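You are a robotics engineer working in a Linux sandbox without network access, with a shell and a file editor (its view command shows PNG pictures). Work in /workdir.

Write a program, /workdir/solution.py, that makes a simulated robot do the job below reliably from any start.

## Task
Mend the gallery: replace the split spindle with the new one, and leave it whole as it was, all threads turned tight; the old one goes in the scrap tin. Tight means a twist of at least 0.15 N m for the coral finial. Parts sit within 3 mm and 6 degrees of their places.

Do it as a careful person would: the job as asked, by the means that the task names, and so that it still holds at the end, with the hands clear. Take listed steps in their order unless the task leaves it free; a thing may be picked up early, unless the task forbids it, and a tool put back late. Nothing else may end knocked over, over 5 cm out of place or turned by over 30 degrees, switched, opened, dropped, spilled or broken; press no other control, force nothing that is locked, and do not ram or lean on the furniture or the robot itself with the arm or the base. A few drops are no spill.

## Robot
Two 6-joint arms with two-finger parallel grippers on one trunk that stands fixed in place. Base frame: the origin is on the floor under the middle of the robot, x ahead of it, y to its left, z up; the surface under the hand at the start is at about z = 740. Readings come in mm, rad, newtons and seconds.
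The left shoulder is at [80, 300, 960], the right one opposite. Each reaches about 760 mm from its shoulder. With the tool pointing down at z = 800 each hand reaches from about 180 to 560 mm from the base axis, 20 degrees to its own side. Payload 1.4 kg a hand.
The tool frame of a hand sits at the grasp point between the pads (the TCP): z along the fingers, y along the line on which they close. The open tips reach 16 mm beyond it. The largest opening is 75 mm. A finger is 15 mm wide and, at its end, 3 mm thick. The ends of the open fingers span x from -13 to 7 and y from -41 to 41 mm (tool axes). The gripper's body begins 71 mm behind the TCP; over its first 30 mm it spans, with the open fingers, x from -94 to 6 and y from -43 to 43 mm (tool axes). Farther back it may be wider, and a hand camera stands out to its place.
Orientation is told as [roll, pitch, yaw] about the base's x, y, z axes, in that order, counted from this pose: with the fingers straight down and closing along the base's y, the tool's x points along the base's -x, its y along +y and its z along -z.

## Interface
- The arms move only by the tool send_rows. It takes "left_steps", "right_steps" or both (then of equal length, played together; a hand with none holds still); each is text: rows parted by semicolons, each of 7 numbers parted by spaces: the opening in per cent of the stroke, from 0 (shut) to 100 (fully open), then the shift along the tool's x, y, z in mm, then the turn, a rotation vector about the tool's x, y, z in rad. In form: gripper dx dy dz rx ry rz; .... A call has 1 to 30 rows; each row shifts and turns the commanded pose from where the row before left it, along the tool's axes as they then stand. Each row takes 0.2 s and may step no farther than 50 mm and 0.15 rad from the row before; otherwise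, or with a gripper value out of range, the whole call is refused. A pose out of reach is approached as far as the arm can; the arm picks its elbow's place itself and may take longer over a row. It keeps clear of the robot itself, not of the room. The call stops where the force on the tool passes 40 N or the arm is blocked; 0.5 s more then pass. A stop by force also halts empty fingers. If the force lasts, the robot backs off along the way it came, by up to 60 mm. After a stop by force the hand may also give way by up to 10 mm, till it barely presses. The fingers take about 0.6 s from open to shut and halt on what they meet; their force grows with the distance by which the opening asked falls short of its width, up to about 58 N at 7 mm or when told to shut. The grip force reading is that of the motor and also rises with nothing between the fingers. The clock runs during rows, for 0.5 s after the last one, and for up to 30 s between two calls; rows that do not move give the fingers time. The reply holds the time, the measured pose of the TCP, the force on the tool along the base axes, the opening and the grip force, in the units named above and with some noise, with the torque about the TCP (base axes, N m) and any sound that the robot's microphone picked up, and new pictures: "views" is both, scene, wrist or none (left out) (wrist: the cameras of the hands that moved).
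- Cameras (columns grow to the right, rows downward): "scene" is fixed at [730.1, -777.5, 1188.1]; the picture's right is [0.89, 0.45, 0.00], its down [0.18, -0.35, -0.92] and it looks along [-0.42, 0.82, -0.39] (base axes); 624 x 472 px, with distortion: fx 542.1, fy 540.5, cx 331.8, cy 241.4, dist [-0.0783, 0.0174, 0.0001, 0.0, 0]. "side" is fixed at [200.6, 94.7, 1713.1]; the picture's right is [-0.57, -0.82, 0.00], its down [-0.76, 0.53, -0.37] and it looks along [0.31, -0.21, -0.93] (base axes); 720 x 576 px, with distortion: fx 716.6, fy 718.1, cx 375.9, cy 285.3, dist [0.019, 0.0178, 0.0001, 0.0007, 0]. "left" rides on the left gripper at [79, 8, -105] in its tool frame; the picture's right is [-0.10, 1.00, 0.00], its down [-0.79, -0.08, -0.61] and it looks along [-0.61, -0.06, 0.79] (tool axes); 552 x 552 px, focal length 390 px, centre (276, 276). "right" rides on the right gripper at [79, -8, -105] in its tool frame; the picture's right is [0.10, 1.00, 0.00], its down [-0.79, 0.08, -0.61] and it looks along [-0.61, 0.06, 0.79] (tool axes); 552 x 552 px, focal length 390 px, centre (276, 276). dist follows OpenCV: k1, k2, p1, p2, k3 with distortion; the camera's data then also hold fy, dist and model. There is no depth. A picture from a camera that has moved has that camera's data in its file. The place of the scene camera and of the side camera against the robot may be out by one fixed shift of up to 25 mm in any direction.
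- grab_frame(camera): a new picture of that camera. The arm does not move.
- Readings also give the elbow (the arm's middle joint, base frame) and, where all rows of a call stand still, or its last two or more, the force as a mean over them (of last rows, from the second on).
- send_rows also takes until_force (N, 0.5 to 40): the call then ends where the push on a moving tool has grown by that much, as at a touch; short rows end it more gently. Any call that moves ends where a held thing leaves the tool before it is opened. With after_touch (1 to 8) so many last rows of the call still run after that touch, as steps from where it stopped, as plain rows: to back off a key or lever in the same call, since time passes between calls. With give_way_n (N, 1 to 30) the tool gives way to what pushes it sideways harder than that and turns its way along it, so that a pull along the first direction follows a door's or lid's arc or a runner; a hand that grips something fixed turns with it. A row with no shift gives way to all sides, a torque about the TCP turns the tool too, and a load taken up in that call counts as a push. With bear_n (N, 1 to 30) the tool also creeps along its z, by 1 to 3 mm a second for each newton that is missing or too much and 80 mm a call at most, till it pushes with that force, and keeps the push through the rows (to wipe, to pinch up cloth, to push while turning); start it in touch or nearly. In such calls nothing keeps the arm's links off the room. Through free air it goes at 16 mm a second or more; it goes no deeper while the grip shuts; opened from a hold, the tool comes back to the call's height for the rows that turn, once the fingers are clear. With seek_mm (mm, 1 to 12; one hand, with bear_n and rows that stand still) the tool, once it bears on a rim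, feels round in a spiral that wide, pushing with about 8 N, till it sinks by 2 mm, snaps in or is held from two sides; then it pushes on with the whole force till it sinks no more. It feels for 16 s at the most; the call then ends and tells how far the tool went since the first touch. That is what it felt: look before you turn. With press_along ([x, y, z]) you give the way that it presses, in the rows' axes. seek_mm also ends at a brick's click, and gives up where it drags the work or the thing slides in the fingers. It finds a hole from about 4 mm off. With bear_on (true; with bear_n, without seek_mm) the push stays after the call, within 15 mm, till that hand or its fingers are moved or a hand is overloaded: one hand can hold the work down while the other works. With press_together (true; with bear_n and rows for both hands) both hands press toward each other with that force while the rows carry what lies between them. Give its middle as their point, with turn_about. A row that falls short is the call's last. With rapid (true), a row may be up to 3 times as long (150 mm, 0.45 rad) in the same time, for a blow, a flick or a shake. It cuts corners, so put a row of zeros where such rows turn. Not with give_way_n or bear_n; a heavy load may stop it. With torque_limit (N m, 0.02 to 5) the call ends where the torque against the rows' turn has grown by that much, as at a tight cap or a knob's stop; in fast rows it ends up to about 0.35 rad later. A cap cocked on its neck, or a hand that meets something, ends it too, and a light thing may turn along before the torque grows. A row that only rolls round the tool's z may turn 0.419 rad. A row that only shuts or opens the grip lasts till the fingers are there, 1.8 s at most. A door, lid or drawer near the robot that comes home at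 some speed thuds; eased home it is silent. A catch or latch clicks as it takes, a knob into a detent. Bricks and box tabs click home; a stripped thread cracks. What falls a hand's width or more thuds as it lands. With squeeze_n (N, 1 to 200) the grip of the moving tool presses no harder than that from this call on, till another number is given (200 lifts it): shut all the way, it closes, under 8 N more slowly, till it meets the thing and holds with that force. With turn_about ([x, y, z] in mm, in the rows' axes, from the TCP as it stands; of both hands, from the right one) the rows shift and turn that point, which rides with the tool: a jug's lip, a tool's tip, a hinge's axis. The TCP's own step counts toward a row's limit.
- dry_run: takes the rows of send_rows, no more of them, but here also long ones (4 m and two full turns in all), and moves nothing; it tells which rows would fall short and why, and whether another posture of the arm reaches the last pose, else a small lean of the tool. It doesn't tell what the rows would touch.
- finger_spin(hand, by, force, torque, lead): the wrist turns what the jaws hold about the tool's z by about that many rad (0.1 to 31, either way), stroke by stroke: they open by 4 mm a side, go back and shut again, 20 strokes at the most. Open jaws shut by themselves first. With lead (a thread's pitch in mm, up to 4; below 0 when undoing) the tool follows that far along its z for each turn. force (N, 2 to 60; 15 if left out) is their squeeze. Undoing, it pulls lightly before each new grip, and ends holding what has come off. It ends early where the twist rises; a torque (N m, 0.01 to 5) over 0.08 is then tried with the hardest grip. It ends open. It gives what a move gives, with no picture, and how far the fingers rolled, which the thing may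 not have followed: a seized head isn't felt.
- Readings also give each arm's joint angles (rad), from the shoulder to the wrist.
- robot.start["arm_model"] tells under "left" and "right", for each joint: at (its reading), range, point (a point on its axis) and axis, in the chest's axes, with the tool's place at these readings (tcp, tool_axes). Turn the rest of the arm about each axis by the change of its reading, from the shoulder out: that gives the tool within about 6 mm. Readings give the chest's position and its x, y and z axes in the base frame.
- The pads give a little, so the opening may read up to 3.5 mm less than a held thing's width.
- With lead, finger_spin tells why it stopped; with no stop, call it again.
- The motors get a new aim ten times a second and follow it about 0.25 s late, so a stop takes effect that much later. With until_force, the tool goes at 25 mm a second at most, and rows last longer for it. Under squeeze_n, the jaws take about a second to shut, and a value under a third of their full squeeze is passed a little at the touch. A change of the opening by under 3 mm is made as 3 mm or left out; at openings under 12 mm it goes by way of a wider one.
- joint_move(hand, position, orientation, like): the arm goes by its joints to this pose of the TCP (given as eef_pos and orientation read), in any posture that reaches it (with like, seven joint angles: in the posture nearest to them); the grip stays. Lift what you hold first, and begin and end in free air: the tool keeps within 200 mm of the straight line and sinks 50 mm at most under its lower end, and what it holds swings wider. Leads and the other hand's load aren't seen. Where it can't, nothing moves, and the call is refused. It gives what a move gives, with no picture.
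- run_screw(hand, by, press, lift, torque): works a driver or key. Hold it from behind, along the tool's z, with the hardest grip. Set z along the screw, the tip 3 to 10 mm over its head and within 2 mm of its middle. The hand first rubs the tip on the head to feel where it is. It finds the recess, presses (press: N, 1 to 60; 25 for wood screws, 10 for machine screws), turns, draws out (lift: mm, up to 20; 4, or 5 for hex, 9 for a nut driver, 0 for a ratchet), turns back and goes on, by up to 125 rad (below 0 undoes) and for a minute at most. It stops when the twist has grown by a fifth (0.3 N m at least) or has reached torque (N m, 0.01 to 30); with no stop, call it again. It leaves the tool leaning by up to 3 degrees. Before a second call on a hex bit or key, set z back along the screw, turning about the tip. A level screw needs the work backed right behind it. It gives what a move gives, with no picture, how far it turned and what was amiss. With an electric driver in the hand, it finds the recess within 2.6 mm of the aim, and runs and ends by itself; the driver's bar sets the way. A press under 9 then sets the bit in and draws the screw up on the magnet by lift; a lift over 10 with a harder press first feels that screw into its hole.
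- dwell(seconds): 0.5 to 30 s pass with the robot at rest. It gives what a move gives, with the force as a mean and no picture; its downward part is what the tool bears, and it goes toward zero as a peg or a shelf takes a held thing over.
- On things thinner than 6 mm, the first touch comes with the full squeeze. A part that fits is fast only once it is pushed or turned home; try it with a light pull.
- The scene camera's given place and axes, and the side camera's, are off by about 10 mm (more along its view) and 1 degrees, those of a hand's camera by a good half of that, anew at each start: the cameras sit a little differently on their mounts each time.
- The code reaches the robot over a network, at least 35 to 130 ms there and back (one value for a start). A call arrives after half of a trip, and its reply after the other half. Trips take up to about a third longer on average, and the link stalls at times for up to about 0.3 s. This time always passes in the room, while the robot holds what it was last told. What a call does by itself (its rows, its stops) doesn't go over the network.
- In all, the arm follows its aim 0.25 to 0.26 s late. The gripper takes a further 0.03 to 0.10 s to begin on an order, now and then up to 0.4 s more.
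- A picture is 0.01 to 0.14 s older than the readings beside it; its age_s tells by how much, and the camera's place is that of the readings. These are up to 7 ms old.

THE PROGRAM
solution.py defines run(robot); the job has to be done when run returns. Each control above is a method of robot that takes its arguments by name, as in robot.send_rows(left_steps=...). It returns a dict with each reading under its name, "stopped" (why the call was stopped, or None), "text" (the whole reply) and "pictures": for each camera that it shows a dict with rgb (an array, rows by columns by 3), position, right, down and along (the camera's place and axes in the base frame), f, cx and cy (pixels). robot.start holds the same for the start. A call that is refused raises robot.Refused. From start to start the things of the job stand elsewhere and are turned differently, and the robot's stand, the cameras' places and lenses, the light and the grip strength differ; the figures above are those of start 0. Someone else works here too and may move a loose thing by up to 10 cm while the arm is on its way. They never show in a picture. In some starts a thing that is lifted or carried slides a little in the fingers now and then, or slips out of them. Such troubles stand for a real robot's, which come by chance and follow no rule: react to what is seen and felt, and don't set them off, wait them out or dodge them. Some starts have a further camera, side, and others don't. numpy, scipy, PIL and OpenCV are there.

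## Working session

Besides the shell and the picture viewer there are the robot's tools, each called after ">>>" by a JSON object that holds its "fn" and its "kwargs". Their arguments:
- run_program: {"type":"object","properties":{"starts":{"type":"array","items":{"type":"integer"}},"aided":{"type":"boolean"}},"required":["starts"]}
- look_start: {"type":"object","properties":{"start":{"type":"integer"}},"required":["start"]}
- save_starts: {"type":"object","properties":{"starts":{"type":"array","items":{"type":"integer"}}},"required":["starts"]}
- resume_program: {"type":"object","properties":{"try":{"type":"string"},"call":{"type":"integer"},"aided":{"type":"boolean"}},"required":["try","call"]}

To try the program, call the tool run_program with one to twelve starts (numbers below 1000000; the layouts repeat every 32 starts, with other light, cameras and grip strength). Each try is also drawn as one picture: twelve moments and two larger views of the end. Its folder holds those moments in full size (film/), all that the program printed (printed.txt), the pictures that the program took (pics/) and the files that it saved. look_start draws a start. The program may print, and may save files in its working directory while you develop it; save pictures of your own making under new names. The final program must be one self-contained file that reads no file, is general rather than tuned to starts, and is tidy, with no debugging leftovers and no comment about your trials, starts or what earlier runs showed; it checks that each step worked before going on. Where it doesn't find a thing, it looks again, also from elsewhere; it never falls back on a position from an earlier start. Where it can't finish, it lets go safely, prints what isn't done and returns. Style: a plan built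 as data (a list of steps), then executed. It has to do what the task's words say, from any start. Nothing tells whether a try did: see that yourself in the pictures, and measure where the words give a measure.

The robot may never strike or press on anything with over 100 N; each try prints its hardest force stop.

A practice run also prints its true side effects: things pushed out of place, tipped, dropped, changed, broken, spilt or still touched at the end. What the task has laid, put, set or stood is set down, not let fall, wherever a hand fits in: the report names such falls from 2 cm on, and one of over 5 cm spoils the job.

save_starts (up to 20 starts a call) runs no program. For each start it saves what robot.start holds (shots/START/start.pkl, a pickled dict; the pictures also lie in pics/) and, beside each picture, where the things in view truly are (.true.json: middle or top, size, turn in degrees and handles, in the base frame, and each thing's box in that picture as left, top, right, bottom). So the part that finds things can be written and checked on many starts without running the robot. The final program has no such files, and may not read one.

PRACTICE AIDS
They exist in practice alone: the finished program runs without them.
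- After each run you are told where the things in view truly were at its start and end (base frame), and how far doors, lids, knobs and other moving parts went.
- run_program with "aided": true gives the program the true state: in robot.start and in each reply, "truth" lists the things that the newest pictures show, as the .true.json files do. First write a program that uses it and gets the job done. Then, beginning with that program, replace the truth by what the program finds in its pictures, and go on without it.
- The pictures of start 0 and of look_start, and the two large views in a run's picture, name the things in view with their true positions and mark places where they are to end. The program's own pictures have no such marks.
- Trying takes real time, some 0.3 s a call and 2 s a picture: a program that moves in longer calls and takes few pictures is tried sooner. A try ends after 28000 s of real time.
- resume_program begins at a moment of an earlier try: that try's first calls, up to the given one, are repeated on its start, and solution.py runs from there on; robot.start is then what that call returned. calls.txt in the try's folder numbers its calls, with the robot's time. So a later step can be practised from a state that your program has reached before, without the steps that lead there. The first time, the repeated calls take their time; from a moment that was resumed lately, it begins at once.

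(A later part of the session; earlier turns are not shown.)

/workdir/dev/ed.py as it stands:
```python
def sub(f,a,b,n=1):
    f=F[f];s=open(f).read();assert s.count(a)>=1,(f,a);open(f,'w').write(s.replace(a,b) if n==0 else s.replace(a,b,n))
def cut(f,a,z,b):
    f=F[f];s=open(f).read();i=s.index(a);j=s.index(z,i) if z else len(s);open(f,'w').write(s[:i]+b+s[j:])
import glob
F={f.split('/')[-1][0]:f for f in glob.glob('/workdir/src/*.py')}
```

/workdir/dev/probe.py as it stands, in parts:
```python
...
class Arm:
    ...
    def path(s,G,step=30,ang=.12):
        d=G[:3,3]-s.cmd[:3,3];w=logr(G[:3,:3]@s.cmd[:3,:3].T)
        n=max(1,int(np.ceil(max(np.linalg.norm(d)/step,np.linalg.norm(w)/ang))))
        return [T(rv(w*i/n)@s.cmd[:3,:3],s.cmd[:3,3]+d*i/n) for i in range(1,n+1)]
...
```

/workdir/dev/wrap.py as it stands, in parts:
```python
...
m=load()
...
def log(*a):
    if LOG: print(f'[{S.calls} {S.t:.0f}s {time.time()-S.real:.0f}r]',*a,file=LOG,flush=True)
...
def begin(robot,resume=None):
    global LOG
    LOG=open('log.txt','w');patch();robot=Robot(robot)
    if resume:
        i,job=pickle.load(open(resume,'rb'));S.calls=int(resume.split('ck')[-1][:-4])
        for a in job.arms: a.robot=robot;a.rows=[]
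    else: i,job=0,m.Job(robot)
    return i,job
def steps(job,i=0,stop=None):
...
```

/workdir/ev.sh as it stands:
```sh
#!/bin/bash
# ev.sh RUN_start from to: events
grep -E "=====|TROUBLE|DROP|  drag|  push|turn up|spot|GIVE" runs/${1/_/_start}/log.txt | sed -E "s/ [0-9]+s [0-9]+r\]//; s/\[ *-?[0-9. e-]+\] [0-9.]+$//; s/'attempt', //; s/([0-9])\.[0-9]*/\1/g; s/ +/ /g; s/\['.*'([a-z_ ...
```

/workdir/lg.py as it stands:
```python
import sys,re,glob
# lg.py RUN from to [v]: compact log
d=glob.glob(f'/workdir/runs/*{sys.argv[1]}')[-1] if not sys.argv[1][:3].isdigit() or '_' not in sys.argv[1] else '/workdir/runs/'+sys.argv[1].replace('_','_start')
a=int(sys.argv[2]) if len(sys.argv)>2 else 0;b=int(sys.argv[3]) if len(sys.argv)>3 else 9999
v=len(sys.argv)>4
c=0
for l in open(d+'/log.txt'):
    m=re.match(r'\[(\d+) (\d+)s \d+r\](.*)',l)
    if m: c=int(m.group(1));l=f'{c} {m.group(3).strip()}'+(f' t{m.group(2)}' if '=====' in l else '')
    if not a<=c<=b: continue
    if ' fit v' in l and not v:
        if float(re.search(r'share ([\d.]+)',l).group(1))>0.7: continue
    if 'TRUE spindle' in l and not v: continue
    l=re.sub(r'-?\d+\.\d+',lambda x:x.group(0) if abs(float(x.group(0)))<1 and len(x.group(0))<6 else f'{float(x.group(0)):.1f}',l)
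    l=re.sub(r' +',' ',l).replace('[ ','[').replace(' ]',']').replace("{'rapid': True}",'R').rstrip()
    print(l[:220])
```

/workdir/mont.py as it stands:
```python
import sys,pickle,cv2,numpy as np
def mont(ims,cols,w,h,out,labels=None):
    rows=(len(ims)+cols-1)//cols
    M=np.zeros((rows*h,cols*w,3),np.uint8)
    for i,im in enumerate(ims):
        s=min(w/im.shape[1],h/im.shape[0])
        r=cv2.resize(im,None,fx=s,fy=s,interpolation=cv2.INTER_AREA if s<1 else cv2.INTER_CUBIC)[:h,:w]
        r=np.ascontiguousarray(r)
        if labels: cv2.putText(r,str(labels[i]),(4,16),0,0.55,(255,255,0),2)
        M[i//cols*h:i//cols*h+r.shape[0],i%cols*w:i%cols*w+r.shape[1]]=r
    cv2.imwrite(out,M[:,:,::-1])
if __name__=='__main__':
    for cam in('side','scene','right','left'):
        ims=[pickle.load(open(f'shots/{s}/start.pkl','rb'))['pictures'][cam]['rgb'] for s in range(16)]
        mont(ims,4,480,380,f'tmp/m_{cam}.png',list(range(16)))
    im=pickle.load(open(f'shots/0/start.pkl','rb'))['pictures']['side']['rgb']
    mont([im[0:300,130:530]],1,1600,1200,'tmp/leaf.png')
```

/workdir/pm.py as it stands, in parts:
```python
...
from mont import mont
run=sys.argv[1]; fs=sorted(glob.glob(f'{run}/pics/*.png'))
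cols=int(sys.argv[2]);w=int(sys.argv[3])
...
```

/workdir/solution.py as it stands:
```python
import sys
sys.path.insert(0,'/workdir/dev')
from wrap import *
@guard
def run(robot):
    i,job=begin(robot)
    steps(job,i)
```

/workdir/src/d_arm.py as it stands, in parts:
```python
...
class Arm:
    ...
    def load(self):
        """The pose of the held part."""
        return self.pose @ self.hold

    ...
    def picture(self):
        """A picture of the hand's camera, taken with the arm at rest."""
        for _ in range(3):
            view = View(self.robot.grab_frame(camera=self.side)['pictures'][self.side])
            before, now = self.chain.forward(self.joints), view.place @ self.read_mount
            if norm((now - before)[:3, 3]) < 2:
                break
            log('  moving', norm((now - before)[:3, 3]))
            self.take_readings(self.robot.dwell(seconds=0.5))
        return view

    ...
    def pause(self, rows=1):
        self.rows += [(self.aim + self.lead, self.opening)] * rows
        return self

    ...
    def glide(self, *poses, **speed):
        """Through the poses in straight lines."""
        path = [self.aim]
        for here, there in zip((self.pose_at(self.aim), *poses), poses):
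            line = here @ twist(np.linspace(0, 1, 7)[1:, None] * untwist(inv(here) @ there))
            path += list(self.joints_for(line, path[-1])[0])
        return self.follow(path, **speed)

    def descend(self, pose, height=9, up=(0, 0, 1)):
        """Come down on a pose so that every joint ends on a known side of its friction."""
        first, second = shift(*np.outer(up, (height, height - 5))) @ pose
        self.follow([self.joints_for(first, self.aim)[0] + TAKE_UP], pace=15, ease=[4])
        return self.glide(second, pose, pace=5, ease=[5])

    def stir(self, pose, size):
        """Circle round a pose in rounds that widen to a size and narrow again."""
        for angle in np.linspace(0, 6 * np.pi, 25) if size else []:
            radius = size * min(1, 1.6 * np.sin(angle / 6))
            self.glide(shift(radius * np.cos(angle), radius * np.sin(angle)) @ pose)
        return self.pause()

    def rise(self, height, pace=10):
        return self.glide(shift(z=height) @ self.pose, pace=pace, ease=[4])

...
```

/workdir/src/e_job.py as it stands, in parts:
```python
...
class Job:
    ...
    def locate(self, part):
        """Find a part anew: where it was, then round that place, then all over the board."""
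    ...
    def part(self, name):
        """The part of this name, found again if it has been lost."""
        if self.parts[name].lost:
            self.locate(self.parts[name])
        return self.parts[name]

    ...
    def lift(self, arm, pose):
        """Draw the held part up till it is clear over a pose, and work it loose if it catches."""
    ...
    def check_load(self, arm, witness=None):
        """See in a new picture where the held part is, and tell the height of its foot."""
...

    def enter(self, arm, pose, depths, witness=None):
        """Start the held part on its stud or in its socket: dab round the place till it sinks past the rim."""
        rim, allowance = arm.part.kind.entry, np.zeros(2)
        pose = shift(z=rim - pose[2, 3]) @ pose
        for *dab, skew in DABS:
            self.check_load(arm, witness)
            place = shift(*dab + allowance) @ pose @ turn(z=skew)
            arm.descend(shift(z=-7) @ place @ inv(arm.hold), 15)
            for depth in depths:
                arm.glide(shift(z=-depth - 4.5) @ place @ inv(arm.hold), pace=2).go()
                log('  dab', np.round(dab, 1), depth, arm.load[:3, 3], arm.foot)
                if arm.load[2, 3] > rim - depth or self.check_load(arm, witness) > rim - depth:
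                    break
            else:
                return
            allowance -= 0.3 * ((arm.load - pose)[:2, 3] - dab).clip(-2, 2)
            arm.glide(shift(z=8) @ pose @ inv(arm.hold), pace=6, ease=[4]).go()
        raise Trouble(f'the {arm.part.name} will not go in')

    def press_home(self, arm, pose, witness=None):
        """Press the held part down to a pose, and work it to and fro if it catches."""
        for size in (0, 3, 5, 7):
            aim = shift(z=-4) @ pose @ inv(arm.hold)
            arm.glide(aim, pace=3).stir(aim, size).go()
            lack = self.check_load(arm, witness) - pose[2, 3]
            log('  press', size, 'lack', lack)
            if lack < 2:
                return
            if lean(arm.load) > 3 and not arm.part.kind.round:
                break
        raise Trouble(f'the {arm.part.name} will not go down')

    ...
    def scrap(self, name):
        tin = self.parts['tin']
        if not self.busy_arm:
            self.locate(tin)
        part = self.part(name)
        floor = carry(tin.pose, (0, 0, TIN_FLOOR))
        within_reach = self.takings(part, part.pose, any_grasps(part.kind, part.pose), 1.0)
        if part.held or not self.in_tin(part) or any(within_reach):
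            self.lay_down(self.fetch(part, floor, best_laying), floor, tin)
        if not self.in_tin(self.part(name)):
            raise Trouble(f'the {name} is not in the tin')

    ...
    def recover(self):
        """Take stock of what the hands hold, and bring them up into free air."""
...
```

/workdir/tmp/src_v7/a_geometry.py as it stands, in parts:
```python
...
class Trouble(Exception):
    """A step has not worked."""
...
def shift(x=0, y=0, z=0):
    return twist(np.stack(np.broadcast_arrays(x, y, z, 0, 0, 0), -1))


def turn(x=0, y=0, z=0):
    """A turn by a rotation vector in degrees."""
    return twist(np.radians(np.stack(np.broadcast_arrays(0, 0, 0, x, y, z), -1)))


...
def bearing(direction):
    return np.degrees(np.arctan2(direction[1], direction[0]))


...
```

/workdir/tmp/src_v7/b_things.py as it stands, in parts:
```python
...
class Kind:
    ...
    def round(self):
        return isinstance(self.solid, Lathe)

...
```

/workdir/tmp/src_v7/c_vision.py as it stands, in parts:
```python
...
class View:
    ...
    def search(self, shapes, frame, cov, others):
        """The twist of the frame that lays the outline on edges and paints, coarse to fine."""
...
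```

```bash
cd /workdir; grep -E "TRUE coral|=====" runs/027_start374/log.txt | grep -E "=====|\[ ?2[0-9][0-9]\." | cut -c1-110 | tr -s ' '; python3 lg.py 027_374 541 556 | cut -c1-170; python3 - <<'EOF'
import glob,re,numpy as np
P={}
for d in sorted(glob.glob('runs/02[57]_*')):
    seq=[];step='';last=None
    for l in open(d+'/log.txt'):
        if '=====' in l or 'TROUBLE' in l:
            k=next((k for k in('spindle','rail','cap','collar','finial') if k in step),'')
            for i in range(1,len(seq)): P.setdefault((k,min(i,2)),[]).append((np.mean(seq[:i],0),seq[i]))
            seq=[]
            if '=====' in l: step=l
        if 'enter<' in l: last=np.array(re.search(r'err \[([^\]]*)\]',l).group(1).split(),float)[:2]
        if ' dab ' in l and re.search(r'\] 2\.[57] ',l): seq.append(last)
for k,v in sorted(P.items()):
    a,b=np.array(v).transpose(1,0,2).reshape(2,-1);g=a@b/(a@a);print(k,len(v),'gain %.2f rms %.2f resid %.2f'%(g,np.sqrt((b*b).mean()),(b-g*a).std()))
EOF
```

```text
[0 0s 1r] ===== 0 find_gallery [] real 1
[11 31s 39r] ===== 1 find_split_spindle [] real 39
[13 35s 43r] ===== 2 find_new_spindle [] real 43
[15 39s 49r] ===== 3 find_tin [] real 49
[22 62s 75r] ===== 4 unscrew ['right finial', [(-135, -75, 40), (-85, -75, 40), (-240, -70, 0), (-195, -150, 0
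[73 194s 292r] TRUE coral finial [240. -65. 47.] tilt 1 yaw -68.0
[76 200s 303r] TRUE coral finial [240. -67. 17.] tilt 0 yaw -68.0
[76 200s 304r] ===== 5 take_off ['right collar', [(-135, -75, 40), (-85, -75, 40), (-240, -70, 0), (-195, -150
[90 228s 352r] ===== 6 unscrew ['left finial', [(-135, -75, 40), (-85, -75, 40), (-240, -70, 0), (-195, -150, 
[92 235s 361r] TRUE coral finial [248. -95. 17.] tilt 0 yaw -75.0
[187 476s 784r] ===== 7 take_off ['left collar', [(-135, -75, 40), (-85, -75, 40), (-240, -70, 0), (-195, -150
[248 622s 1050r] ===== 8 take_off ['cap', [(0, -150, 8)]] real 1050
[267 661s 1121r] ===== 9 take_off ['rail', [(0, -150, 17)]] real 1121
[286 698s 1185r] ===== 10 scrap ['split spindle'] real 1185
[307 742s 1253r] ===== 11 put_on ['new spindle'] real 1253
[332 789s 1334r] ===== 12 check_spindles [] real 1334
[334 793s 1339r] ===== 13 put_on ['rail'] real 1339
[373 852s 1467r] ===== 14 put_on ['cap'] real 1467
[413 917s 1582r] ===== 15 put_on ['left collar'] real 1582
[431 948s 1643r] ===== 16 screw_on ['left finial'] real 1643
[519 1168s 2189r] ===== 17 put_on ['right collar'] real 2189
[543 1210s 2296r] ===== 18 screw_on ['right finial'] real 2296
[564 1251s 2358r] TRUE coral finial [256. -97. 39.] tilt 0 yaw -75.0
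[714 1575s 2826r] ===== 19 clear_away [] real 2826
[715 1579s 2829r] ===== end real 2829 cpu 170
541 load right collar [140.9 -0.02 123.0 0.63 0.28 89.6] lean 0.6
541 press 0 lack -0.0
542 r let_go<put_on 9 pad [142.9 0.5 161.9] err [2.1 -0.9 -2.7] F [0.2 0.1 -0.4] [0. 0.03 0.02] op 35.5 0.0
543 TRUE brass collar [138. 3. 126.] tilt 0 yaw 4.0
543 fit v220 brass 3 share 0.66 n 124 off [0.31 -0.12 -0. 0. 0. 0.]
543 confirm right collar [140.3 -0.12 123. 0. 0. 0.]
543 ===== 18 screw_on ['right finial'] real 2296 t1210
544 r travel<take 15 pad [242.2 -73.5 53.0] err [2.7 -2.1 -3.0] F [-1.3 0.5 0.5] [0.02 -0.01 -0.01] op 38.6 0.1
545 fit v221 coral 2 share 0.20 n 241 off [9.9 -5.0 -0. 0. -0. 0.]
545 confirm right finial [249.4 -76.5 0. 0. -0. 74.6]
545 TROUBLE the right finial is not where it should be ['attempt', 'screw_on', 'fetch', 'take', 'confirm']
547 r withdraw<recover 1 pad [241.8 -72.6 53.9] err [0.95 0.5 1.1] F [0.2 0.7 0.2] [0.02 0.03 0.] op 38.6 0.0 {'squeeze_n': 200}
548 r withdraw<recover 8 pad [244.4 -72.9 91.6] err [2.6 -0.3 -2.2] F [0.3 0.3 -0.9] [0. -0.06 0.] op 38.6 0.0
550 r travel<views_of 14 pad [242.3 -219.8 238.7] err [1.3 -2.3 -3.0] F [0.7 -0.3 0.4] [0.01 0.03 -0.03] op 74.7 0.1
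551 fit v222 coral 2 share 0.41 n 96 off [4.1 -9.6 -0. -0. 0. -0.]
551 fit v222 coral 2 share 0.48 n 61 off [1.3 1.6 0.69 6.5 -14.8 -0.]
551 fit v222 coral 2 share 0.09 n 31 off [1.5 -0.25 -0.24 -0.52 0.8 -0.01]
551 fit v222 coral 2 share 0.34 n 77 off [2.1 -2.6 -2.0 14. -5.0 -0.36]
551 fit v222 coral 2 share 0.53 n 99 off [-2.0 2.3 0.74 0.34 0.03 1.9]
551 fit v222 coral 2 share 0.38 n 74 off [-5.8 1.8 3.1 -1.9 1.2 -2.8]
551 fit v222 coral 2 share 0.59 n 42 off [1.6 -1.6 -1.3 1.1 0.9 3.3]
551 fit v222 coral 2 share 0.65 n 98 off [-0.08 0.39 -0.51 -12.2 -18. 1.4]
551 fit v222 coral 2 share 0.44 n 69 off [-5.0 -0.6 0.02 -0.36 -5.3 3.3]
551 fit v222 coral 2 share 0.40 n 84 off [-0.12 0.19 -0.02 1.4 -0.96 0.27]
551 fit v222 coral 2 share 0.37 n 81 off [-0.14 1.4 -0.06 -2.0 3.1 4.4]
551 fit v222 coral 2 share 0.63 n 90 off [3.7 1.4 -0.26 3.6 3.6 1.9]
551 fit v222 coral 2 share 0.34 n 57 off [0.84 -0.36 0.01 -5.0 3.6 -1.8]
551 fit v222 coral 2 share 0.58 n 91 off [-1.3 -1.4 -0.26 12.3 -13.0 -0.65]
551 fit v222 coral 2 share 0.54 n 91 off [-1.2 -5.6 -1.1 12.2 -13.4 -0.87]
551 fit v222 coral 2 share 0.53 n 79 off [5.5 -11.3 -6.8 13.5 -7.2 -3.5]
551 fit v222 coral 2 share 0.54 n 81 off [0.79 -2.8 -0.66 -1.1 -1.9 -1.6]
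551 fit v222 coral 2 share 0.55 n 92 off [3.5 3. 0.63 12.9 -12. -0.1]
551 fit v222 coral 2 share 0.37 n 84 off [2.5 1.3 0.2 -0.95 3.9 0.08]
552 r travel<views_of 14 pad [244.7 -105.2 85.6] err [0.8 -2.4 -3.4] F [0.1 0.4 -0.3] [-0.03 0.02 -0.01] op 74.7 0.0
553 fit v223 coral 2 share 0.47 n 195 off [0.8 -1.0 1.6 1.1 -0.05 -8.0]
553 fit v223 coral 2 share 0.68 n 127 off [0.64 -1.4 3.0 7.6 0.55 -0.52]
553 fit v223 coral 2 share 0.00 n 0 off None
553 fit v223 coral 2 share 0.67 n 166 off [1.4 -3.1 4.1 6.1 -3.7 -10.4]
553 fit v223 coral 2 share 0.00 n 0 off None
554 r travel<views_of 15 pad [257.8 -119.3 85.1] err [2.3 -0.14 -1.4] F [-0.1 1.1 0.1] [-0.02 0.02 0.] op 74.7 0.0
555 fit v224 coral 2 share 0.40 n 217 off [-2.0 -3.5 5.1 0.95 0.78 6.0]
555 fit v224 coral 2 share 0.55 n 200 off [-1.5 -3.3 4.6 9.3 -4.1 5.4]
555 fit v224 coral 2 share 0.00 n 0 off None
555 fit v224 coral 2 share 0.51 n 202 off [-1.1 -1.9 2.7 4.7 -0.67 4.3]
555 fit v224 coral 2 share 0.00 n 0 off None
555 examine [198.6 200.1 200.1 -14.9 43.1 7.3 36.2 5.9] 386.2 404.0
555 spot right finial [249.6 -100.5 16.8] 1.5e-06 [249.5 -100.3 0.36 0.49 0.41 -0.24] 1.0
556 r travel<take 17 pad [261.6 -99.9 54.0] err [1.7 0.66 -1.8] F [-0.9 -0.1 -0.1] [0.03 0.02 0.] op 38.6 0.1Traceback (most recent call last):
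  File "<stdin>", line 8, in <module>
    return _methods._mean(a, axis=axis, dtype=dtype,
           ~~~~~~~~~~~~~~^^^^^^^^^^^^^^^^^^^^^^^^^^^
                          out=out, **kwargs)
                          ^^^^^^^^^^^^^^^^^^
    ret = ret / rcount
          ~~~~^~~~~~~~
TypeError: unsupported operand type(s) for /: 'NoneType' and 'int'
```

```bash
cd /workdir; python3 lg.py 027_374 75 92 v | grep -v "fit v.*\(teal\|wood\)" | cut -c1-150; grep -m3 "enter" runs/025_start336/log.txt | cut -c1-120;  grep -B1 -m1 " dab " runs/025_start336/log.txt | cut -c1-120
```

```text
75 r let_go<set_down 10 pad [240.3 -71.7 56.1] err [0.93 -0.16 0.6] F [0.5 -0.1 -0.5] [-0.03 -0.05 -0.03] op 36.5 0.0
76 TRUE coral finial [240. -67. 17.] tilt 0 yaw -68.0
76 fit v29 coral 2 share 0.94 n 237 off [-0.08 -0.03 0. 0. 0. 0.]
76 confirm right finial [239.5 -71.4 0. 0. -0. 74.6]
76 ===== 5 take_off ['right collar', [(-135, -75, 40), (-85, -75, 40), (-240, -70, 0), (-195, -150, 0), (-265, -140, 0), (135, -75, 40), (85, -75, 40)
77 r travel<take 16 pad [141.0 -0.08 164.2] err [1.0 -0.18 0.13] F [-0.6 -1. -1.1] [-0.03 -0.02 -0.03] op 36.5 0.0
78 fit v30 brass 3 share 0.82 n 134 off [-0.25 -0.75 -0. 0. 0. -0.01]
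78 confirm right collar [139.8 -0.75 123. 0. 0. -0.01]
79 r take<fetch 11 pad [139.8 0.02 135.9] err [-0.2 -0.08 0.82] F [1.3 0.7 3.] [-0.02 0.04 -0.03] op 36.5 0.1
80 fit v31 brass 3 share 0.80 n 157 off [0. -0.6 0. 0. 0. -0.]
80 confirm right collar [140. -0.6 123. 0. 0. -0.]
81 r take<fetch 11 pad [140.5 0.02 135.7] err [-0.23 -0.08 1.2] F [0.1 0.6 2.] [-0.04 0.02 0.03] op 36.5 0.1
82 fit v32 brass 3 share 0.69 n 157 off [-0.05 -0.72 0. 0. -0. -0.]
82 confirm right collar [139.9 -0.72 123. 0. -0. -0.]
83 r take<fetch 1 pad [140.7 0.19 135.9] err [-0.22 0.12 1.2] F [-0.2 0.4 1.7] [-0.02 -0.01 -0.01] op 22.6 57.2 {'squeeze_n': 200}
84 r lift<take 10 pad [139.4 -0.2 167.1] err [-0.52 -0.36 0.23] F [-0.3 0. 0.7] [-0.02 -0.03 0.01] op 22.6 57.8
85 TRUE brass collar [140. 3. 157.] tilt 1 yaw 3.0
85 fit v33 brass 3 share 0.93 n 181 off [-0.13 -0.16 -0.19 0.06 1.8 -0.1]
85 load right collar [140.4 -0.63 153.8 -0.43 0.85 89.8] lean 0.9
86 r travel<bring 23 pad [265.0 -141.4 36.4] err [0.14 -1.5 -1.3] F [0.2 0.8 -0.5] [0. 0.04 -0.01] op 22.6 58.0
87 TRUE brass collar [265. -135. 28.] tilt 0 yaw -12.0
87 fit v34 brass 3 share 0.88 n 181 off [0.02 -0.04 -0.78 0.02 0.36 -0.03]
87 load right collar [264.2 -140.1 24.7 0.27 0.19 74.9] lean 0.3
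88 r set_down<take_off 12 pad [264.1 -140.2 13.1] err [-0.68 -0.37 3.3] F [-2.2 1.3 5.2] [-0.05 0.02 0.] op 22.6 58.0
89 r let_go<set_down 9 pad [265.1 -139.6 41.6] err [0.98 0.54 -0.41] F [0. -0.5 -0.7] [-0.02 -0.04 -0.02] op 35.5 0.1
90 TRUE brass collar [265. -136. 3.] tilt 0 yaw -12.0
90 fit v35 brass 3 share 0.84 n 164 off [0.29 0.07 0. -0. 0. 0.]
90 confirm right collar [264.6 -140.3 0. 0. 0. 74.6]
90 ===== 6 unscrew ['left finial', [(-135, -75, 40), (-85, -75, 40), (-240, -70, 0), (-195, -150, 0), (-265, -140, 0), (135, -75, 40), (85, -75, 40), 
90 turning right 45.0 62.0 176.0
91 r travel<come_to 23 pad [-139.6 -1.8 185.] err [0.38 -1.8 -1.] F [0.4 0.4 1.1] [-0.05 0.06 -0.02] op 38.6 0.1
92 TRUE coral finial [248. -95. 17.] tilt 0 yaw -75.0
92 fit v36 coral 2 share 0.92 n 236 off [0.06 -0.2 0.01 0. -0. 0.]
92 confirm left finial [-139.9 -0.2 130.0 0. -0. 0.]
[247 702s 1598r] r g<enter 13 pad [-44.57  -0.11  73.16] err [ 0.23  0.29 -0.5 ] F [-0.2  0.5  1.4] [ 0.02  0.01 -0.06] 
[249 704s 1607r] r g<enter 3 pad [-44.42  -0.24  70.12] err [0.26 0.33 0.8 ] F [0.2 0.  2.8] [ 0.   -0.04  0.  ] op 13.9
[271 747s 1702r] r g<enter 13 pad [ -0.36  -0.82 146.28] err [-0.35 -0.81  0.78] F [0.2 0.7 2.5] [0.22 0.   0.  ] op 21.
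[247 702s 1598r] r g<enter 13 pad [-44.57  -0.11  73.16] err [ 0.23  0.29 -0.5 ] F [-0.2  0.5  1.4] [ 0.02  0.01 -0.06] 
[247 702s 1598r]   dab [0 0] 2.5 [-44.87   0.41  32.51] 32.50603344387357
```

```bash
cd /workdir; python3 - <<'EOF'
import glob,re,numpy as np
P={}
for d in sorted(glob.glob('runs/02[157]_*')):
    seq=[];step='';last=None
    for l in open(d+'/log.txt'):
        if '=====' in l or 'TROUBLE' in l:
            k=next((k for k in('spindle','rail','cap','collar','finial') if k in step),'')
            for i in range(1,len(seq)): P.setdefault((k,min(i,2)),[]).append((np.mean(seq[:i],0),seq[i]))
            seq=[]
            if '=====' in l: step=l
        if re.search(r'[ <]enter[ <].*err \[',l): last=np.array(re.search(r'err \[([^\]]*)\]',l).group(1).split(),float)[:2]
        if ' dab ' in l and re.search(r'\] 2\.[57] ',l): seq.append(last)
for k,v in sorted(P.items()):
    a,b=np.array(v).transpose(1,0,2).reshape(2,-1);g=a@b/(a@a);print(k,len(v),'gain %.2f rms %.2f resid %.2f'%(g,np.sqrt((b*b).mean()),(b-g*a).std()))
EOF
cat ov.py | head -30; python3 - <<'EOF'
import glob,json,numpy as np
for s in (378,380):
    fs=sorted(glob.glob(f'/workdir/runs/026_start{s}/pics/*.json'))
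    print(s,len(fs),fs[-1],json.load(open(fs[-1])).keys())
EOF
```

```text
('cap', 1) 8 gain 0.73 rms 0.89 resid 0.45
('cap', 2) 13 gain 0.96 rms 1.18 resid 0.65
('collar', 1) 17 gain 0.42 rms 1.03 resid 0.86
('collar', 2) 9 gain 1.01 rms 2.36 resid 0.69
('finial', 1) 24 gain 0.63 rms 1.04 resid 0.72
('finial', 2) 15 gain 0.97 rms 1.79 resid 0.45
('rail', 1) 9 gain 0.59 rms 1.05 resid 0.78
('rail', 2) 18 gain 1.07 rms 1.19 resid 0.53
('spindle', 1) 16 gain 0.28 rms 0.65 resid 0.52
('spindle', 2) 1 gain 0.31 rms 0.64 resid 0.33
import sys,pickle,cv2,glob,numpy as np
from mont import mont
# ov.py RUN "[ids]" cols size [crop half] [raw]
def get(run,i,crop=0,raw=False,at=None):
    run=glob.glob(f'runs/{run}')[0];F=[]
    try:
        with open(run+'/fits.pkl','rb') as o:
            while 1: F.append(pickle.load(o))
    except (EOFError,FileNotFoundError): pass
    sc=4 if crop else 2
    im=cv2.resize(cv2.imread(f'{run}/v{i:03d}.png')[:,:,::-1],None,fx=sc,fy=sc,interpolation=cv2.INTER_CUBIC);c=np.array([276,276])
    for j,k,xy in F:
        if j==i and not raw:
            for p in xy: cv2.circle(im,tuple((((p+.5)*sc-.5)*16).astype(int)),16,[(0,0,255),(255,0,0),(0,255,0),(255,0,255)][k%4],-1,cv2.LINE_AA,4)
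    if crop: x,y=np.clip(c-crop,0,552-2*crop)*sc;im=im[y:y+2*crop*sc,x:x+2*crop*sc]
    return im[::-1,::-1]
if __name__=='__main__':
    ids=list(eval(sys.argv[2]));crop=int(sys.argv[5]) if len(sys.argv)>5 else 0
    runs=sys.argv[1].split(',')
    mont([get(r,i,crop,len(sys.argv)>6) for r in runs for i in ids],int(sys.argv[3]),int(sys.argv[4]),int(sys.argv[4]),'tmp/pm.png',[f'{r[9:]}:{i}' for r in runs for i in ids])
378 222 /workdir/runs/026_start378/pics/594_right.json dict_keys(['position', 'right', 'down', 'along', 'f', 'cx', 'cy', 'age_s'])
380 197 /workdir/runs/026_start380/pics/542_right.json dict_keys(['position', 'right', 'down', 'along', 'f', 'cx', 'cy', 'age_s'])
```

```bash
cd /workdir; cat > rec.py <<'EOF'
"""rec.py RUN_start... : pictures round each recover() of a run without log"""
import sys,glob,cv2
from mont import mont
ims=[];lab=[];a,b=eval(sys.argv[1])
for r in sys.argv[2:]:
    d='runs/'+r.replace('_','_start');C=[l.split() for l in open(d+'/calls.txt')]
    P=[f for f in sorted(glob.glob(d+'/pics/*.png'),key=lambda f:int(f.split('/')[-1].split('_')[0])) if '/000_' not in f];G=[i for i,c in enumerate(C) if c[3]=='grab_frame']
    print(r,len(P),len(G))
    for i in range(len(C)-1):
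        if C[i][3]==C[i+1][3]=='dwell':
            k=sum(g<i for g in G);print(' recover at call',C[i][:2])
            for j in range(k+a,k+b): ims.append(cv2.imread(P[j])[::-1,::-1,::-1]);lab.append(f'{r} c{G[j]+1} {P[j].split("_")[-1][0]}')
mont(ims,b-a,1600//(b-a),1600//(b-a),'tmp/pm.png',lab)
EOF
python3 rec.py "-3,1" 026_378 026_380
```

```text
026_378 218 218
 recover at call ['325', '680.7']
026_380 193 193
```

View /workdir/tmp/pm.png

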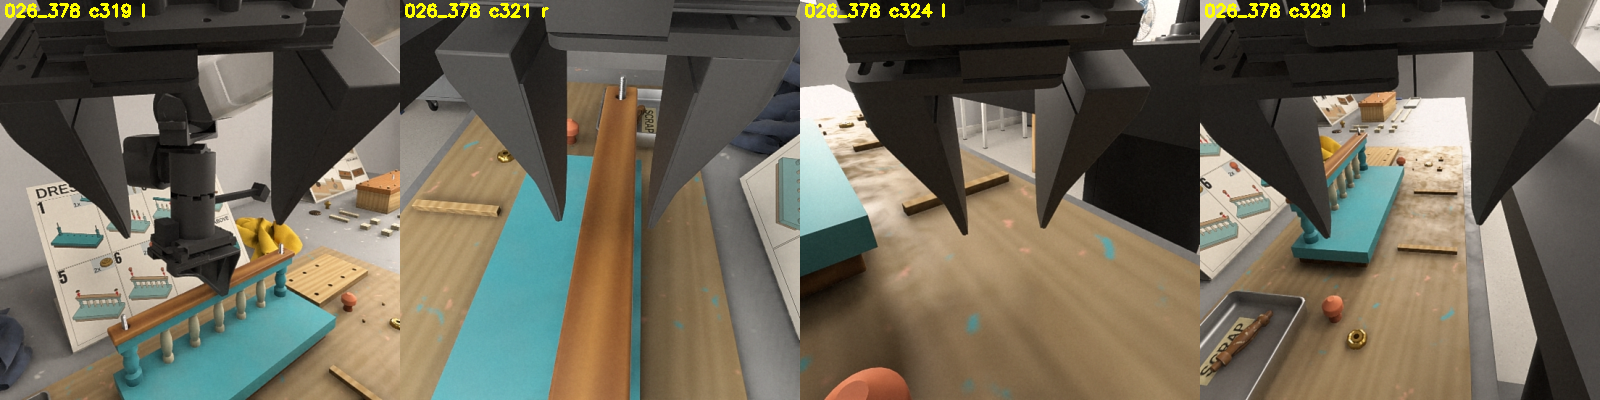

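```bash
cd /workdir/dev; cat > /tmp/e1.py <<'EOF'
from ed import *
cut('e','''    def enter(self, arm, pose, depths, witness=None):''','''    def press_home(''','''    def enter(self, arm, pose, depths, witness=None):
        """Start the held part on its stud or in its socket: dab round the place till it sinks past the rim."""
        rim, strays = arm.part.kind.entry, []
        pose = shift(z=rim - pose[2, 3]) @ pose
        for dab in np.array(DABS):
            self.check_load(arm, witness)
            x, y, skew = dab - np.sum(strays, 0) / (len(strays) + 0.5)    # the arm strays alike each time
            place = shift(x, y) @ pose @ turn(z=skew)
            arm.descend(shift(z=-7) @ place @ inv(arm.hold), 15).go()
            strays.append(np.clip([*(arm.load - place)[:2, 3], bearing((inv(place) @ arm.load)[:, 0])], -4, 4))
            log('  dab', np.round(dab, 1), 2.5, arm.load[:3, 3], arm.foot, 'stray', strays[-1])
            if all(self.sinks(arm, shift(z=-depth) @ place, witness) for depth in depths):
                return
            arm.glide(shift(z=8) @ pose @ inv(arm.hold), pace=6, ease=[4]).go()
        raise Trouble(f'the {arm.part.name} will not go in')

    def sinks(self, arm, pose, witness):
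        """Press the held part beyond a pose, and tell whether it gets there. A long one may hang by one end."""
        aim = shift(z=-4.5) @ pose @ inv(arm.hold)
        for size in (0, 4) if arm.part.kind.long else [0]:
            arm.glide(aim, pace=2).stir(aim, size).go()
            log('  sinks', size, pose[2, 3], arm.load[:3, 3], arm.foot)
            if arm.load[2, 3] < pose[2, 3] and self.check_load(arm, witness) < pose[2, 3]:
                return True
        return False

''')
sub('e','''        if not self.busy_arm:
            self.locate(tin)''','''        if tin.lost or not self.busy_arm:
            self.locate(tin)''')
EOF
PYTHONPATH=. python3 /tmp/e1.py; cat > bars.py <<'EOF'
import sys
sys.path.insert(0,'/workdir/dev')
from wrap import *
import re
@guard
def run(robot):
    i,job=begin(robot)
    enter=m.Job.enter;rng=np.random.default_rng(int(re.search(r'start(\d+)',os.getcwd()).group(1)));D=list(m.DABS)
    def e(s,arm,pose,depths,witness=None):
        if arm.part.kind.long:
            for k in range(3):
                b=np.array([*rng.normal(0,1,2),rng.choice([-1,1])*rng.uniform(.5,1.1)]);log('BIAS',b);m.DABS=[d+b for d in np.array(D[:5])]
                try: enter(s,arm,pose,depths,witness);log('BIAS ok')
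                except m.Trouble as t: log('BIAS failed',t)
                s.lift(arm,pose)
            m.DABS=D;log('BIAS none')
        return enter(s,arm,pose,depths,witness)
    m.Job.enter=e
    steps(job,i,15)
EOF
cp bars.py ../solution.py; OMP_NUM_THREADS=1 python3 t15.py "[0]" 0
```

```text
0 (508, -160, -90) sim 914 pics 196 cpu 17
```

>>> {"fn": "run_program", "kwargs": {"starts": [356,374,377,336], "aided": true}}

```text
start 356: the program ran to its end; ended at 1101 s after 514 calls; force stops 0; side effects: none; picture: runs/028_start356/film.png
truly, at the start (base frame, mm): spindle middle [373.0, 204.0, 822.0], turned -45.0 degrees; spindle middle [610.0, -62.0, 796.0], turned -45.0 degrees; spindle middle [437.0, 140.0, 822.0], turned -45.0 degrees; spindle middle [469.0, 108.0, 822.0], turned -45.0 degrees; spindle middle [501.0, 76.0, 822.0], turned -45.0 degrees; gallery rail middle [437.0, 140.0, 859.0], turned -45.0 degrees; oak capping strip middle [437.0, 140.0, 870.0], turned -45.0 degrees; brass collar middle [338.0, 239.0, 878.0], turned -45.0 degrees; brass collar middle [536.0, 41.0, 878.0], turned -45.0 degrees; coral finial middle [338.0, 239.0, 899.0], turned -45.0 degrees; coral finial middle [536.0, 41.0, 899.0], turned -45.0 degrees; split spindle middle [405.0, 172.0, 822.0], turned -45.0 degrees; scrap tray top [239.0, 366.0, 756.0], turned -45.0 degrees; gallery leaflet middle [582.0, 327.0, 873.0], turned -44.0 degrees; scrap tin middle [239.0, 366.0, 764.0], turned -45.0 degrees; dresser gallery middle [412.0, 115.0, 822.0], turned -45.0 degrees
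truly, at the end (base frame, mm): spindle middle [374.0, 204.0, 822.0], turned -45.0 degrees; spindle middle [406.0, 172.0, 822.0], turned -30.0 degrees; spindle middle [437.0, 140.0, 822.0], turned -45.0 degrees; spindle middle [469.0, 108.0, 822.0], turned -45.0 degrees; spindle middle [501.0, 77.0, 822.0], turned -45.0 degrees; gallery rail middle [437.0, 140.0, 859.0], turned -45.0 degrees; oak capping strip middle [437.0, 140.0, 870.0], turned -45.0 degrees; brass collar middle [286.0, 183.0, 795.0], turned -137.0 degrees; brass collar middle [479.0, -10.0, 795.0], turned 1.0 degrees; coral finial middle [323.0, 147.0, 809.0], turned -150.0 degrees; coral finial middle [466.0, -105.0, 769.0], turned -120.0 degrees; split spindle middle [240.0, 373.0, 764.0], turned -106.0 degrees; scrap tray top [239.0, 366.0, 756.0], turned -45.0 degrees; dresser gallery middle [413.0, 115.0, 822.0], turned -45.0 degrees; repair work board middle [391.0, 94.0, 753.0], turned -45.0 degrees; gallery leaflet middle [582.0, 327.0, 873.0], turned -44.0 degrees
put on rail: stopped in row 8 (left hand): the held thing left the tool; the commanded pose is now the measured one
put on rail: the rail is not where it should be

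start 374: the program ran to its end; ended at 939 s after 474 calls; force stops 0; side effects: none; picture: runs/028_start374/film.png
truly, at the start (base frame, mm): spindle middle [508.0, -70.0, 822.0], turned -90.0 degrees; spindle middle [488.0, -425.0, 796.0], turned -90.0 degrees; spindle middle [508.0, -160.0, 822.0], turned -90.0 degrees; spindle middle [508.0, -205.0, 822.0], turned -90.0 degrees; spindle middle [508.0, -250.0, 822.0], turned -90.0 degrees; gallery rail middle [508.0, -160.0, 859.0], turned -90.0 degrees; oak capping strip middle [508.0, -160.0, 870.0], turned -90.0 degrees; brass collar middle [508.0, -20.0, 878.0], turned -90.0 degrees; brass collar middle [508.0, -300.0, 878.0], turned -90.0 degrees; coral finial middle [508.0, -20.0, 899.0], turned -90.0 degrees; coral finial middle [508.0, -300.0, 899.0], turned -90.0 degrees; split spindle middle [508.0, -115.0, 822.0], turned -90.0 degrees; scrap tray top [528.0, 140.0, 756.0], turned -90.0 degrees; repair work board middle [443.0, -160.0, 753.0], turned -90.0 degrees; dresser gallery middle [473.0, -160.0, 822.0], turned -90.0 degrees; scrap tin middle [528.0, 140.0, 764.0], turned -90.0 degrees
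truly, at the end (base frame, mm): spindle middle [508.0, -68.0, 822.0], turned -89.0 degrees; spindle middle [508.0, -113.0, 822.0], turned -60.0 degrees; spindle middle [509.0, -158.0, 822.0], turned -89.0 degrees; spindle middle [510.0, -203.0, 822.0], turned -89.0 degrees; spindle middle [511.0, -248.0, 822.0], turned -89.0 degrees; gallery rail middle [509.0, -159.0, 859.0], turned -89.0 degrees; oak capping strip middle [509.0, -159.0, 870.0], turned -89.0 degrees; brass collar middle [354.0, 38.0, 755.0], turned -73.0 degrees; brass collar middle [374.0, -427.0, 755.0], turned -100.0 degrees; coral finial middle [432.0, 80.0, 769.0], turned -36.0 degrees; coral finial middle [441.0, -400.0, 769.0], turned -162.0 degrees; split spindle middle [525.0, 138.0, 764.0], turned 1.0 degrees; scrap tray top [528.0, 140.0, 756.0], turned -90.0 degrees; dresser gallery middle [474.0, -158.0, 822.0], turned -89.0 degrees; repair work board middle [443.0, -160.0, 753.0], turned -90.0 degrees; gallery leaflet middle [759.0, -143.0, 873.0], turned -81.0 degrees

start 377: the program ran to its end; ended at 817 s after 441 calls; force stops 0; side effects: none; picture: runs/028_start377/film.png
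truly, at the start (base frame, mm): spindle middle [458.0, -70.0, 822.0], turned -90.0 degrees; spindle middle [438.0, -425.0, 796.0], turned -90.0 degrees; spindle middle [458.0, -160.0, 822.0], turned -90.0 degrees; spindle middle [458.0, -205.0, 822.0], turned -90.0 degrees; spindle middle [458.0, -250.0, 822.0], turned -90.0 degrees; gallery rail middle [458.0, -160.0, 859.0], turned -90.0 degrees; oak capping strip middle [458.0, -160.0, 870.0], turned -90.0 degrees; brass collar middle [458.0, -20.0, 878.0], turned -90.0 degrees; brass collar middle [458.0, -300.0, 878.0], turned -90.0 degrees; coral finial middle [458.0, -20.0, 899.0], turned -90.0 degrees; coral finial middle [458.0, -300.0, 899.0], turned -90.0 degrees; split spindle middle [458.0, -115.0, 822.0], turned -90.0 degrees; scrap tray top [478.0, 140.0, 756.0], turned -90.0 degrees; dresser gallery middle [423.0, -160.0, 822.0], turned -90.0 degrees; repair work board middle [393.0, -160.0, 753.0], turned -90.0 degrees; scrap tin middle [478.0, 140.0, 764.0], turned -90.0 degrees
truly, at the end (base frame, mm): spindle middle [458.0, -70.0, 822.0], turned -90.0 degrees; spindle middle [458.0, -115.0, 822.0], turned -45.0 degrees; spindle middle [458.0, -160.0, 822.0], turned -90.0 degrees; spindle middle [458.0, -205.0, 822.0], turned -90.0 degrees; spindle middle [458.0, -250.0, 822.0], turned -90.0 degrees; gallery rail middle [458.0, -160.0, 859.0], turned -90.0 degrees; oak capping strip middle [458.0, -159.0, 870.0], turned -90.0 degrees; brass collar middle [307.0, 37.0, 755.0], turned -46.0 degrees; brass collar middle [317.0, -424.0, 755.0], turned -119.0 degrees; coral finial middle [385.0, 78.0, 769.0], turned -146.0 degrees; coral finial middle [387.0, -400.0, 769.0], turned 178.0 degrees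; split spindle middle [483.0, 150.0, 764.0], turned -44.0 degrees; scrap tray top [478.0, 140.0, 756.0], turned -90.0 degrees; dresser gallery middle [423.0, -159.0, 822.0], turned -90.0 degrees; repair work board middle [393.0, -160.0, 753.0], turned -90.0 degrees; gallery leaflet middle [704.0, -169.0, 873.0], turned -85.0 degrees

start 336: the program ran to its end; ended at 854 s after 444 calls; force stops 0; side effects: none; picture: runs/028_start336/film.png
truly, at the start (base frame, mm): spindle middle [408.0, 30.0, 822.0], turned -90.0 degrees; spindle middle [388.0, -325.0, 796.0], turned -90.0 degrees; spindle middle [408.0, -60.0, 822.0], turned -90.0 degrees; spindle middle [408.0, -105.0, 822.0], turned -90.0 degrees; spindle middle [408.0, -150.0, 822.0], turned -90.0 degrees; gallery rail middle [408.0, -60.0, 859.0], turned -90.0 degrees; oak capping strip middle [408.0, -60.0, 870.0], turned -90.0 degrees; brass collar middle [408.0, 80.0, 878.0], turned -90.0 degrees; brass collar middle [408.0, -200.0, 878.0], turned -90.0 degrees; coral finial middle [408.0, 80.0, 899.0], turned -90.0 degrees; coral finial middle [408.0, -200.0, 899.0], turned -90.0 degrees; split spindle middle [408.0, -15.0, 822.0], turned -90.0 degrees; scrap tray top [428.0, 240.0, 756.0], turned -90.0 degrees; scrap tin middle [428.0, 240.0, 764.0], turned -90.0 degrees; dresser gallery middle [373.0, -60.0, 822.0], turned -90.0 degrees; repair work board middle [343.0, -60.0, 753.0], turned -90.0 degrees
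truly, at the end (base frame, mm): spindle middle [410.0, 29.0, 822.0], turned -90.0 degrees; spindle middle [410.0, -16.0, 822.0], turned -52.0 degrees; spindle middle [410.0, -61.0, 822.0], turned -90.0 degrees; spindle middle [409.0, -106.0, 822.0], turned -90.0 degrees; spindle middle [409.0, -151.0, 822.0], turned -90.0 degrees; gallery rail middle [409.0, -62.0, 859.0], turned -90.0 degrees; oak capping strip middle [409.0, -62.0, 870.0], turned -90.0 degrees; brass collar middle [334.0, 76.0, 795.0], turned 164.0 degrees; brass collar middle [351.0, -303.0, 755.0], turned -121.0 degrees; coral finial middle [337.0, 181.0, 769.0], turned -62.0 degrees; coral finial middle [332.0, -145.0, 809.0], turned -155.0 degrees; split spindle middle [426.0, 233.0, 764.0], turned -15.0 degrees; scrap tray top [428.0, 240.0, 756.0], turned -90.0 degrees; dresser gallery middle [375.0, -61.0, 822.0], turned -90.0 degrees; repair work board middle [343.0, -60.0, 753.0], turned -90.0 degrees; gallery leaflet middle [663.0, -79.0, 873.0], turned -91.0 degrees
```

```bash
cd /workdir; for s in 356 374 377 336; do echo == $s; awk '/===== 13/,/===== end/' runs/028_start$s/log.txt | grep -E "BIAS|sinks|TROUBLE| dab" | python3 -c "
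import sys,re
for l in sys.stdin:
    l=l.split('r]',1)[1].strip()
    if 'sinks' in l: a=l.replace('[',' ').replace(']',' ').split();print(('s' if a[1]!='0' else '')+'%.0f'%float(a[5]),end=' ')
    elif 'dab' in l: print('|',end=' ')
    else: print(l[5:],end='\n' if re.search('ok|fail',l) else ' ')
    "; echo; done
```

```text
== 356
LE stopped in row 8 (left hand): the held thing left the tool; the commanded pose is now the measured one ['attempt', 'put_on', 'bring', 'travel', 'sd', 'go'] LE the rail is not where it should be ['attempt', 'put_on', 'fetch', '<genexpr>', 'turn_up', 'take', 'confirm'] [-0.29  0.28  0.66] | s-0 130 s0 125 ok
[-0.61 -0.33  0.93] | s-1 135 s-0 s131 | s-1 134 s-0 s130 | s0 135 s2 s132 | s1 131 s0 126 ok
[-1.76 -0.03 -1.07] | s-1 136 s0 s132 | s0 140 s1 s139 | s0 139 s-1 s134 | s2 139 s1 s140 | s-1 135 s-1 s132 failed the rail will not go in
none | s0 135 s-0 s132 s-1 127 [ 1.62  0.16 -0.62] | s1 139 s0 s132 | s-0 139 s-0 s132 s-0 126 ok
[-0.59  0.24 -0.58] | s-0 135 s-0 s132 s-1 127 ok
[ 1.06 -1.08 -0.98] | s-1 139 s-1 s133 | s-1 137 s-1 s133 | s-1 140 s0 s139 | s-0 139 s-1 s134 | s-2 133 s-3 s132 failed the cap will not go in
none | s-0 127 s-0 124 
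== 374
[ 2.61 -0.38  1.07] | s-1 140 s0 s140 | s-2 135 s-1 s137 | s-0 139 s1 s140 | s1 140 s2 s137 | s-2 140 s-1 s140 failed the rail will not go in
[-0.95  1.35 -1.02] | s0 140 s0 s131 s0 123 ok
[ 1.42 -1.53 -0.65] | s-3 139 s-1 s140 | s-2 135 s-1 s134 | s-2 139 s-1 s131 s-0 127 ok
none | s-1 128 s-0 124 [ 0.2  -0.01 -0.62] | s-1 132 s-1 128 ok
[ 0.68 -0.24  0.73] | s-2 139 s-1 s136 | s-1 139 s-1 s136 | s-1 139 s1 s137 | s0 132 s-0 128 ok
[-0.94 -1.36  0.81] | s-2 138 s-2 s136 | s-2 140 s-0 s140 | s-2 137 s-1 s136 | s-1 140 s1 s139 | s-3 137 s-2 s136 failed the cap will not go in
none | s-1 139 s0 s131 s-0 128 
== 377
[ 0.67 -0.84 -0.63] | s-3 139 s-1 s136 | s-0 139 s-1 s130 s0 124 ok
[-0.68 -0.78 -0.66] | s-2 139 s-1 s132 s-1 127 ok
[-1.14  1.62  0.95] | s1 139 s2 s136 | s1 139 s2 s137 | s2 136 s2 s135 | s2 134 s2 s135 | s-2 135 s-2 s134 failed the rail will not go in
none | s-1 139 s-1 s136 | s-0 139 s0 s131 s0 126 [-0.01 -1.82  0.95] | s-2 135 s-2 s134 | s-3 136 s-1 s135 | s-2 134 s-1 s134 | s-1 137 s-1 s135 | s-3 136 s-3 s136 failed the cap will not go in
[ 2.08  1.59 -0.7 ] | s1 139 s-0 s131 s1 126 ok
[-1.28  0.69 -0.8 ] | s0 139 s-0 s132 s-0 125 ok
none | s-1 135 s-1 s130 s-1 126 
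== 336
[-0.19 -1.02 -0.53] | s-2 139 s-1 s134 | s-1 139 s-1 s134 | s-2 139 s-0 s135 | s-0 139 s-1 s134 | s-3 139 s-2 s134 failed the rail will not go in
[-0.86 -0.17  0.88] | s-1 137 s-1 s135 | s-0 139 s2 s140 | s0 139 s0 s132 s0 126 ok
[ 0.5  -0.3  -0.54] | s-2 139 s0 s132 s-1 128 ok
none | s0 132 s-1 126 [-0.37 -0.25 -0.88] | s-2 135 s-2 s135 | s-0 139 s-1 s136 | s-1 139 s-2 s136 | s0 139 s-1 s136 | s-2 139 s-2 s136 failed the cap will not go in
[-0.26  1.01  0.7 ] | s0 131 s-1 128 ok
[-0.89 -0.19 -0.91] | s-2 139 s-1 s137 | s-1 137 s-1 s134 | s-0 139 s-1 s134 | s1 139 s1 s134 | s-2 140 s1 s140 failed the cap will not go in
none | s-1 136 s-1 s132 s-0 128 
```

```bash
cd /workdir/dev; cat > /tmp/e1.py <<'EOF'
from ed import *
cut('d','''    def stir(self, pose, size):''','''    def rise(''','''    def stir(self, pose, size, skew=0.0):
        """Circle round a pose in rounds that widen to a size and narrow again, and turn to and fro by a skew."""
        place = shift(*pose[:3, 3])
        for angle in np.linspace(0, 6 * np.pi, 25) if size else []:
            x, y, z = min(1, 1.6 * np.sin(angle / 6)) * np.sin([angle + np.pi / 2, angle, 4 / 3 * angle])
            self.glide(shift(size * x, size * y) @ place @ turn(z=skew * z) @ inv(place) @ pose)
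        return self.pause()

''')
sub('e','arm.glide(aim, pace=2).stir(aim, size).go()','arm.glide(aim, pace=2).stir(aim, size, 1.8).go()')
EOF
PYTHONPATH=. python3 /tmp/e1.py; cd ..; ./ev.sh 028_356 13 14; cat > bias.sh <<'EOF'
for d in runs/$1_*; do echo == $d; awk '/===== 13/,/===== end/' $d/log.txt | grep -E "\] +(BIAS|sinks|TROUBLE|dab)" | python3 -c "
import sys,re
for l in sys.stdin:
    l=l.split('r]',1)[1].strip()
    if l.startswith('sinks'): a=l.replace('[',' ').replace(']',' ').split();print(('s' if a[1]!='0' else '')+'%.0f'%float(a[5]),end=' ')
    elif 'dab' in l: print('|',end=' ')
    else: print(l[5:90],end='\n' if re.search('ok|fail',l) else ' ')
    "; echo; done
EOF
chmod +x bias.sh
```

```text
232 ===== 13 put_on ['rail'] real 896
234 spot rail [ -6 -151 23] 0 
242 TROUBLE  8 (left hand): the held thing left the tool sd.go
251 spot rail [ 4 -107 10 ] 90 
253 spot rail [ 4 -107 10 ] 89 
253 turn up right 42 [ 0 -202 15] 0 1
258 TROUBLE the rail is not where it should be take.confirm
269 spot rail [ 4 -110 10 ] 90 
271 turn up right 42 [ 0 -202 15] 0 1
293 spot rail [ -2 -203 15 ] 8e-07 
412 ===== 14 put_on ['cap'] real 1663
```

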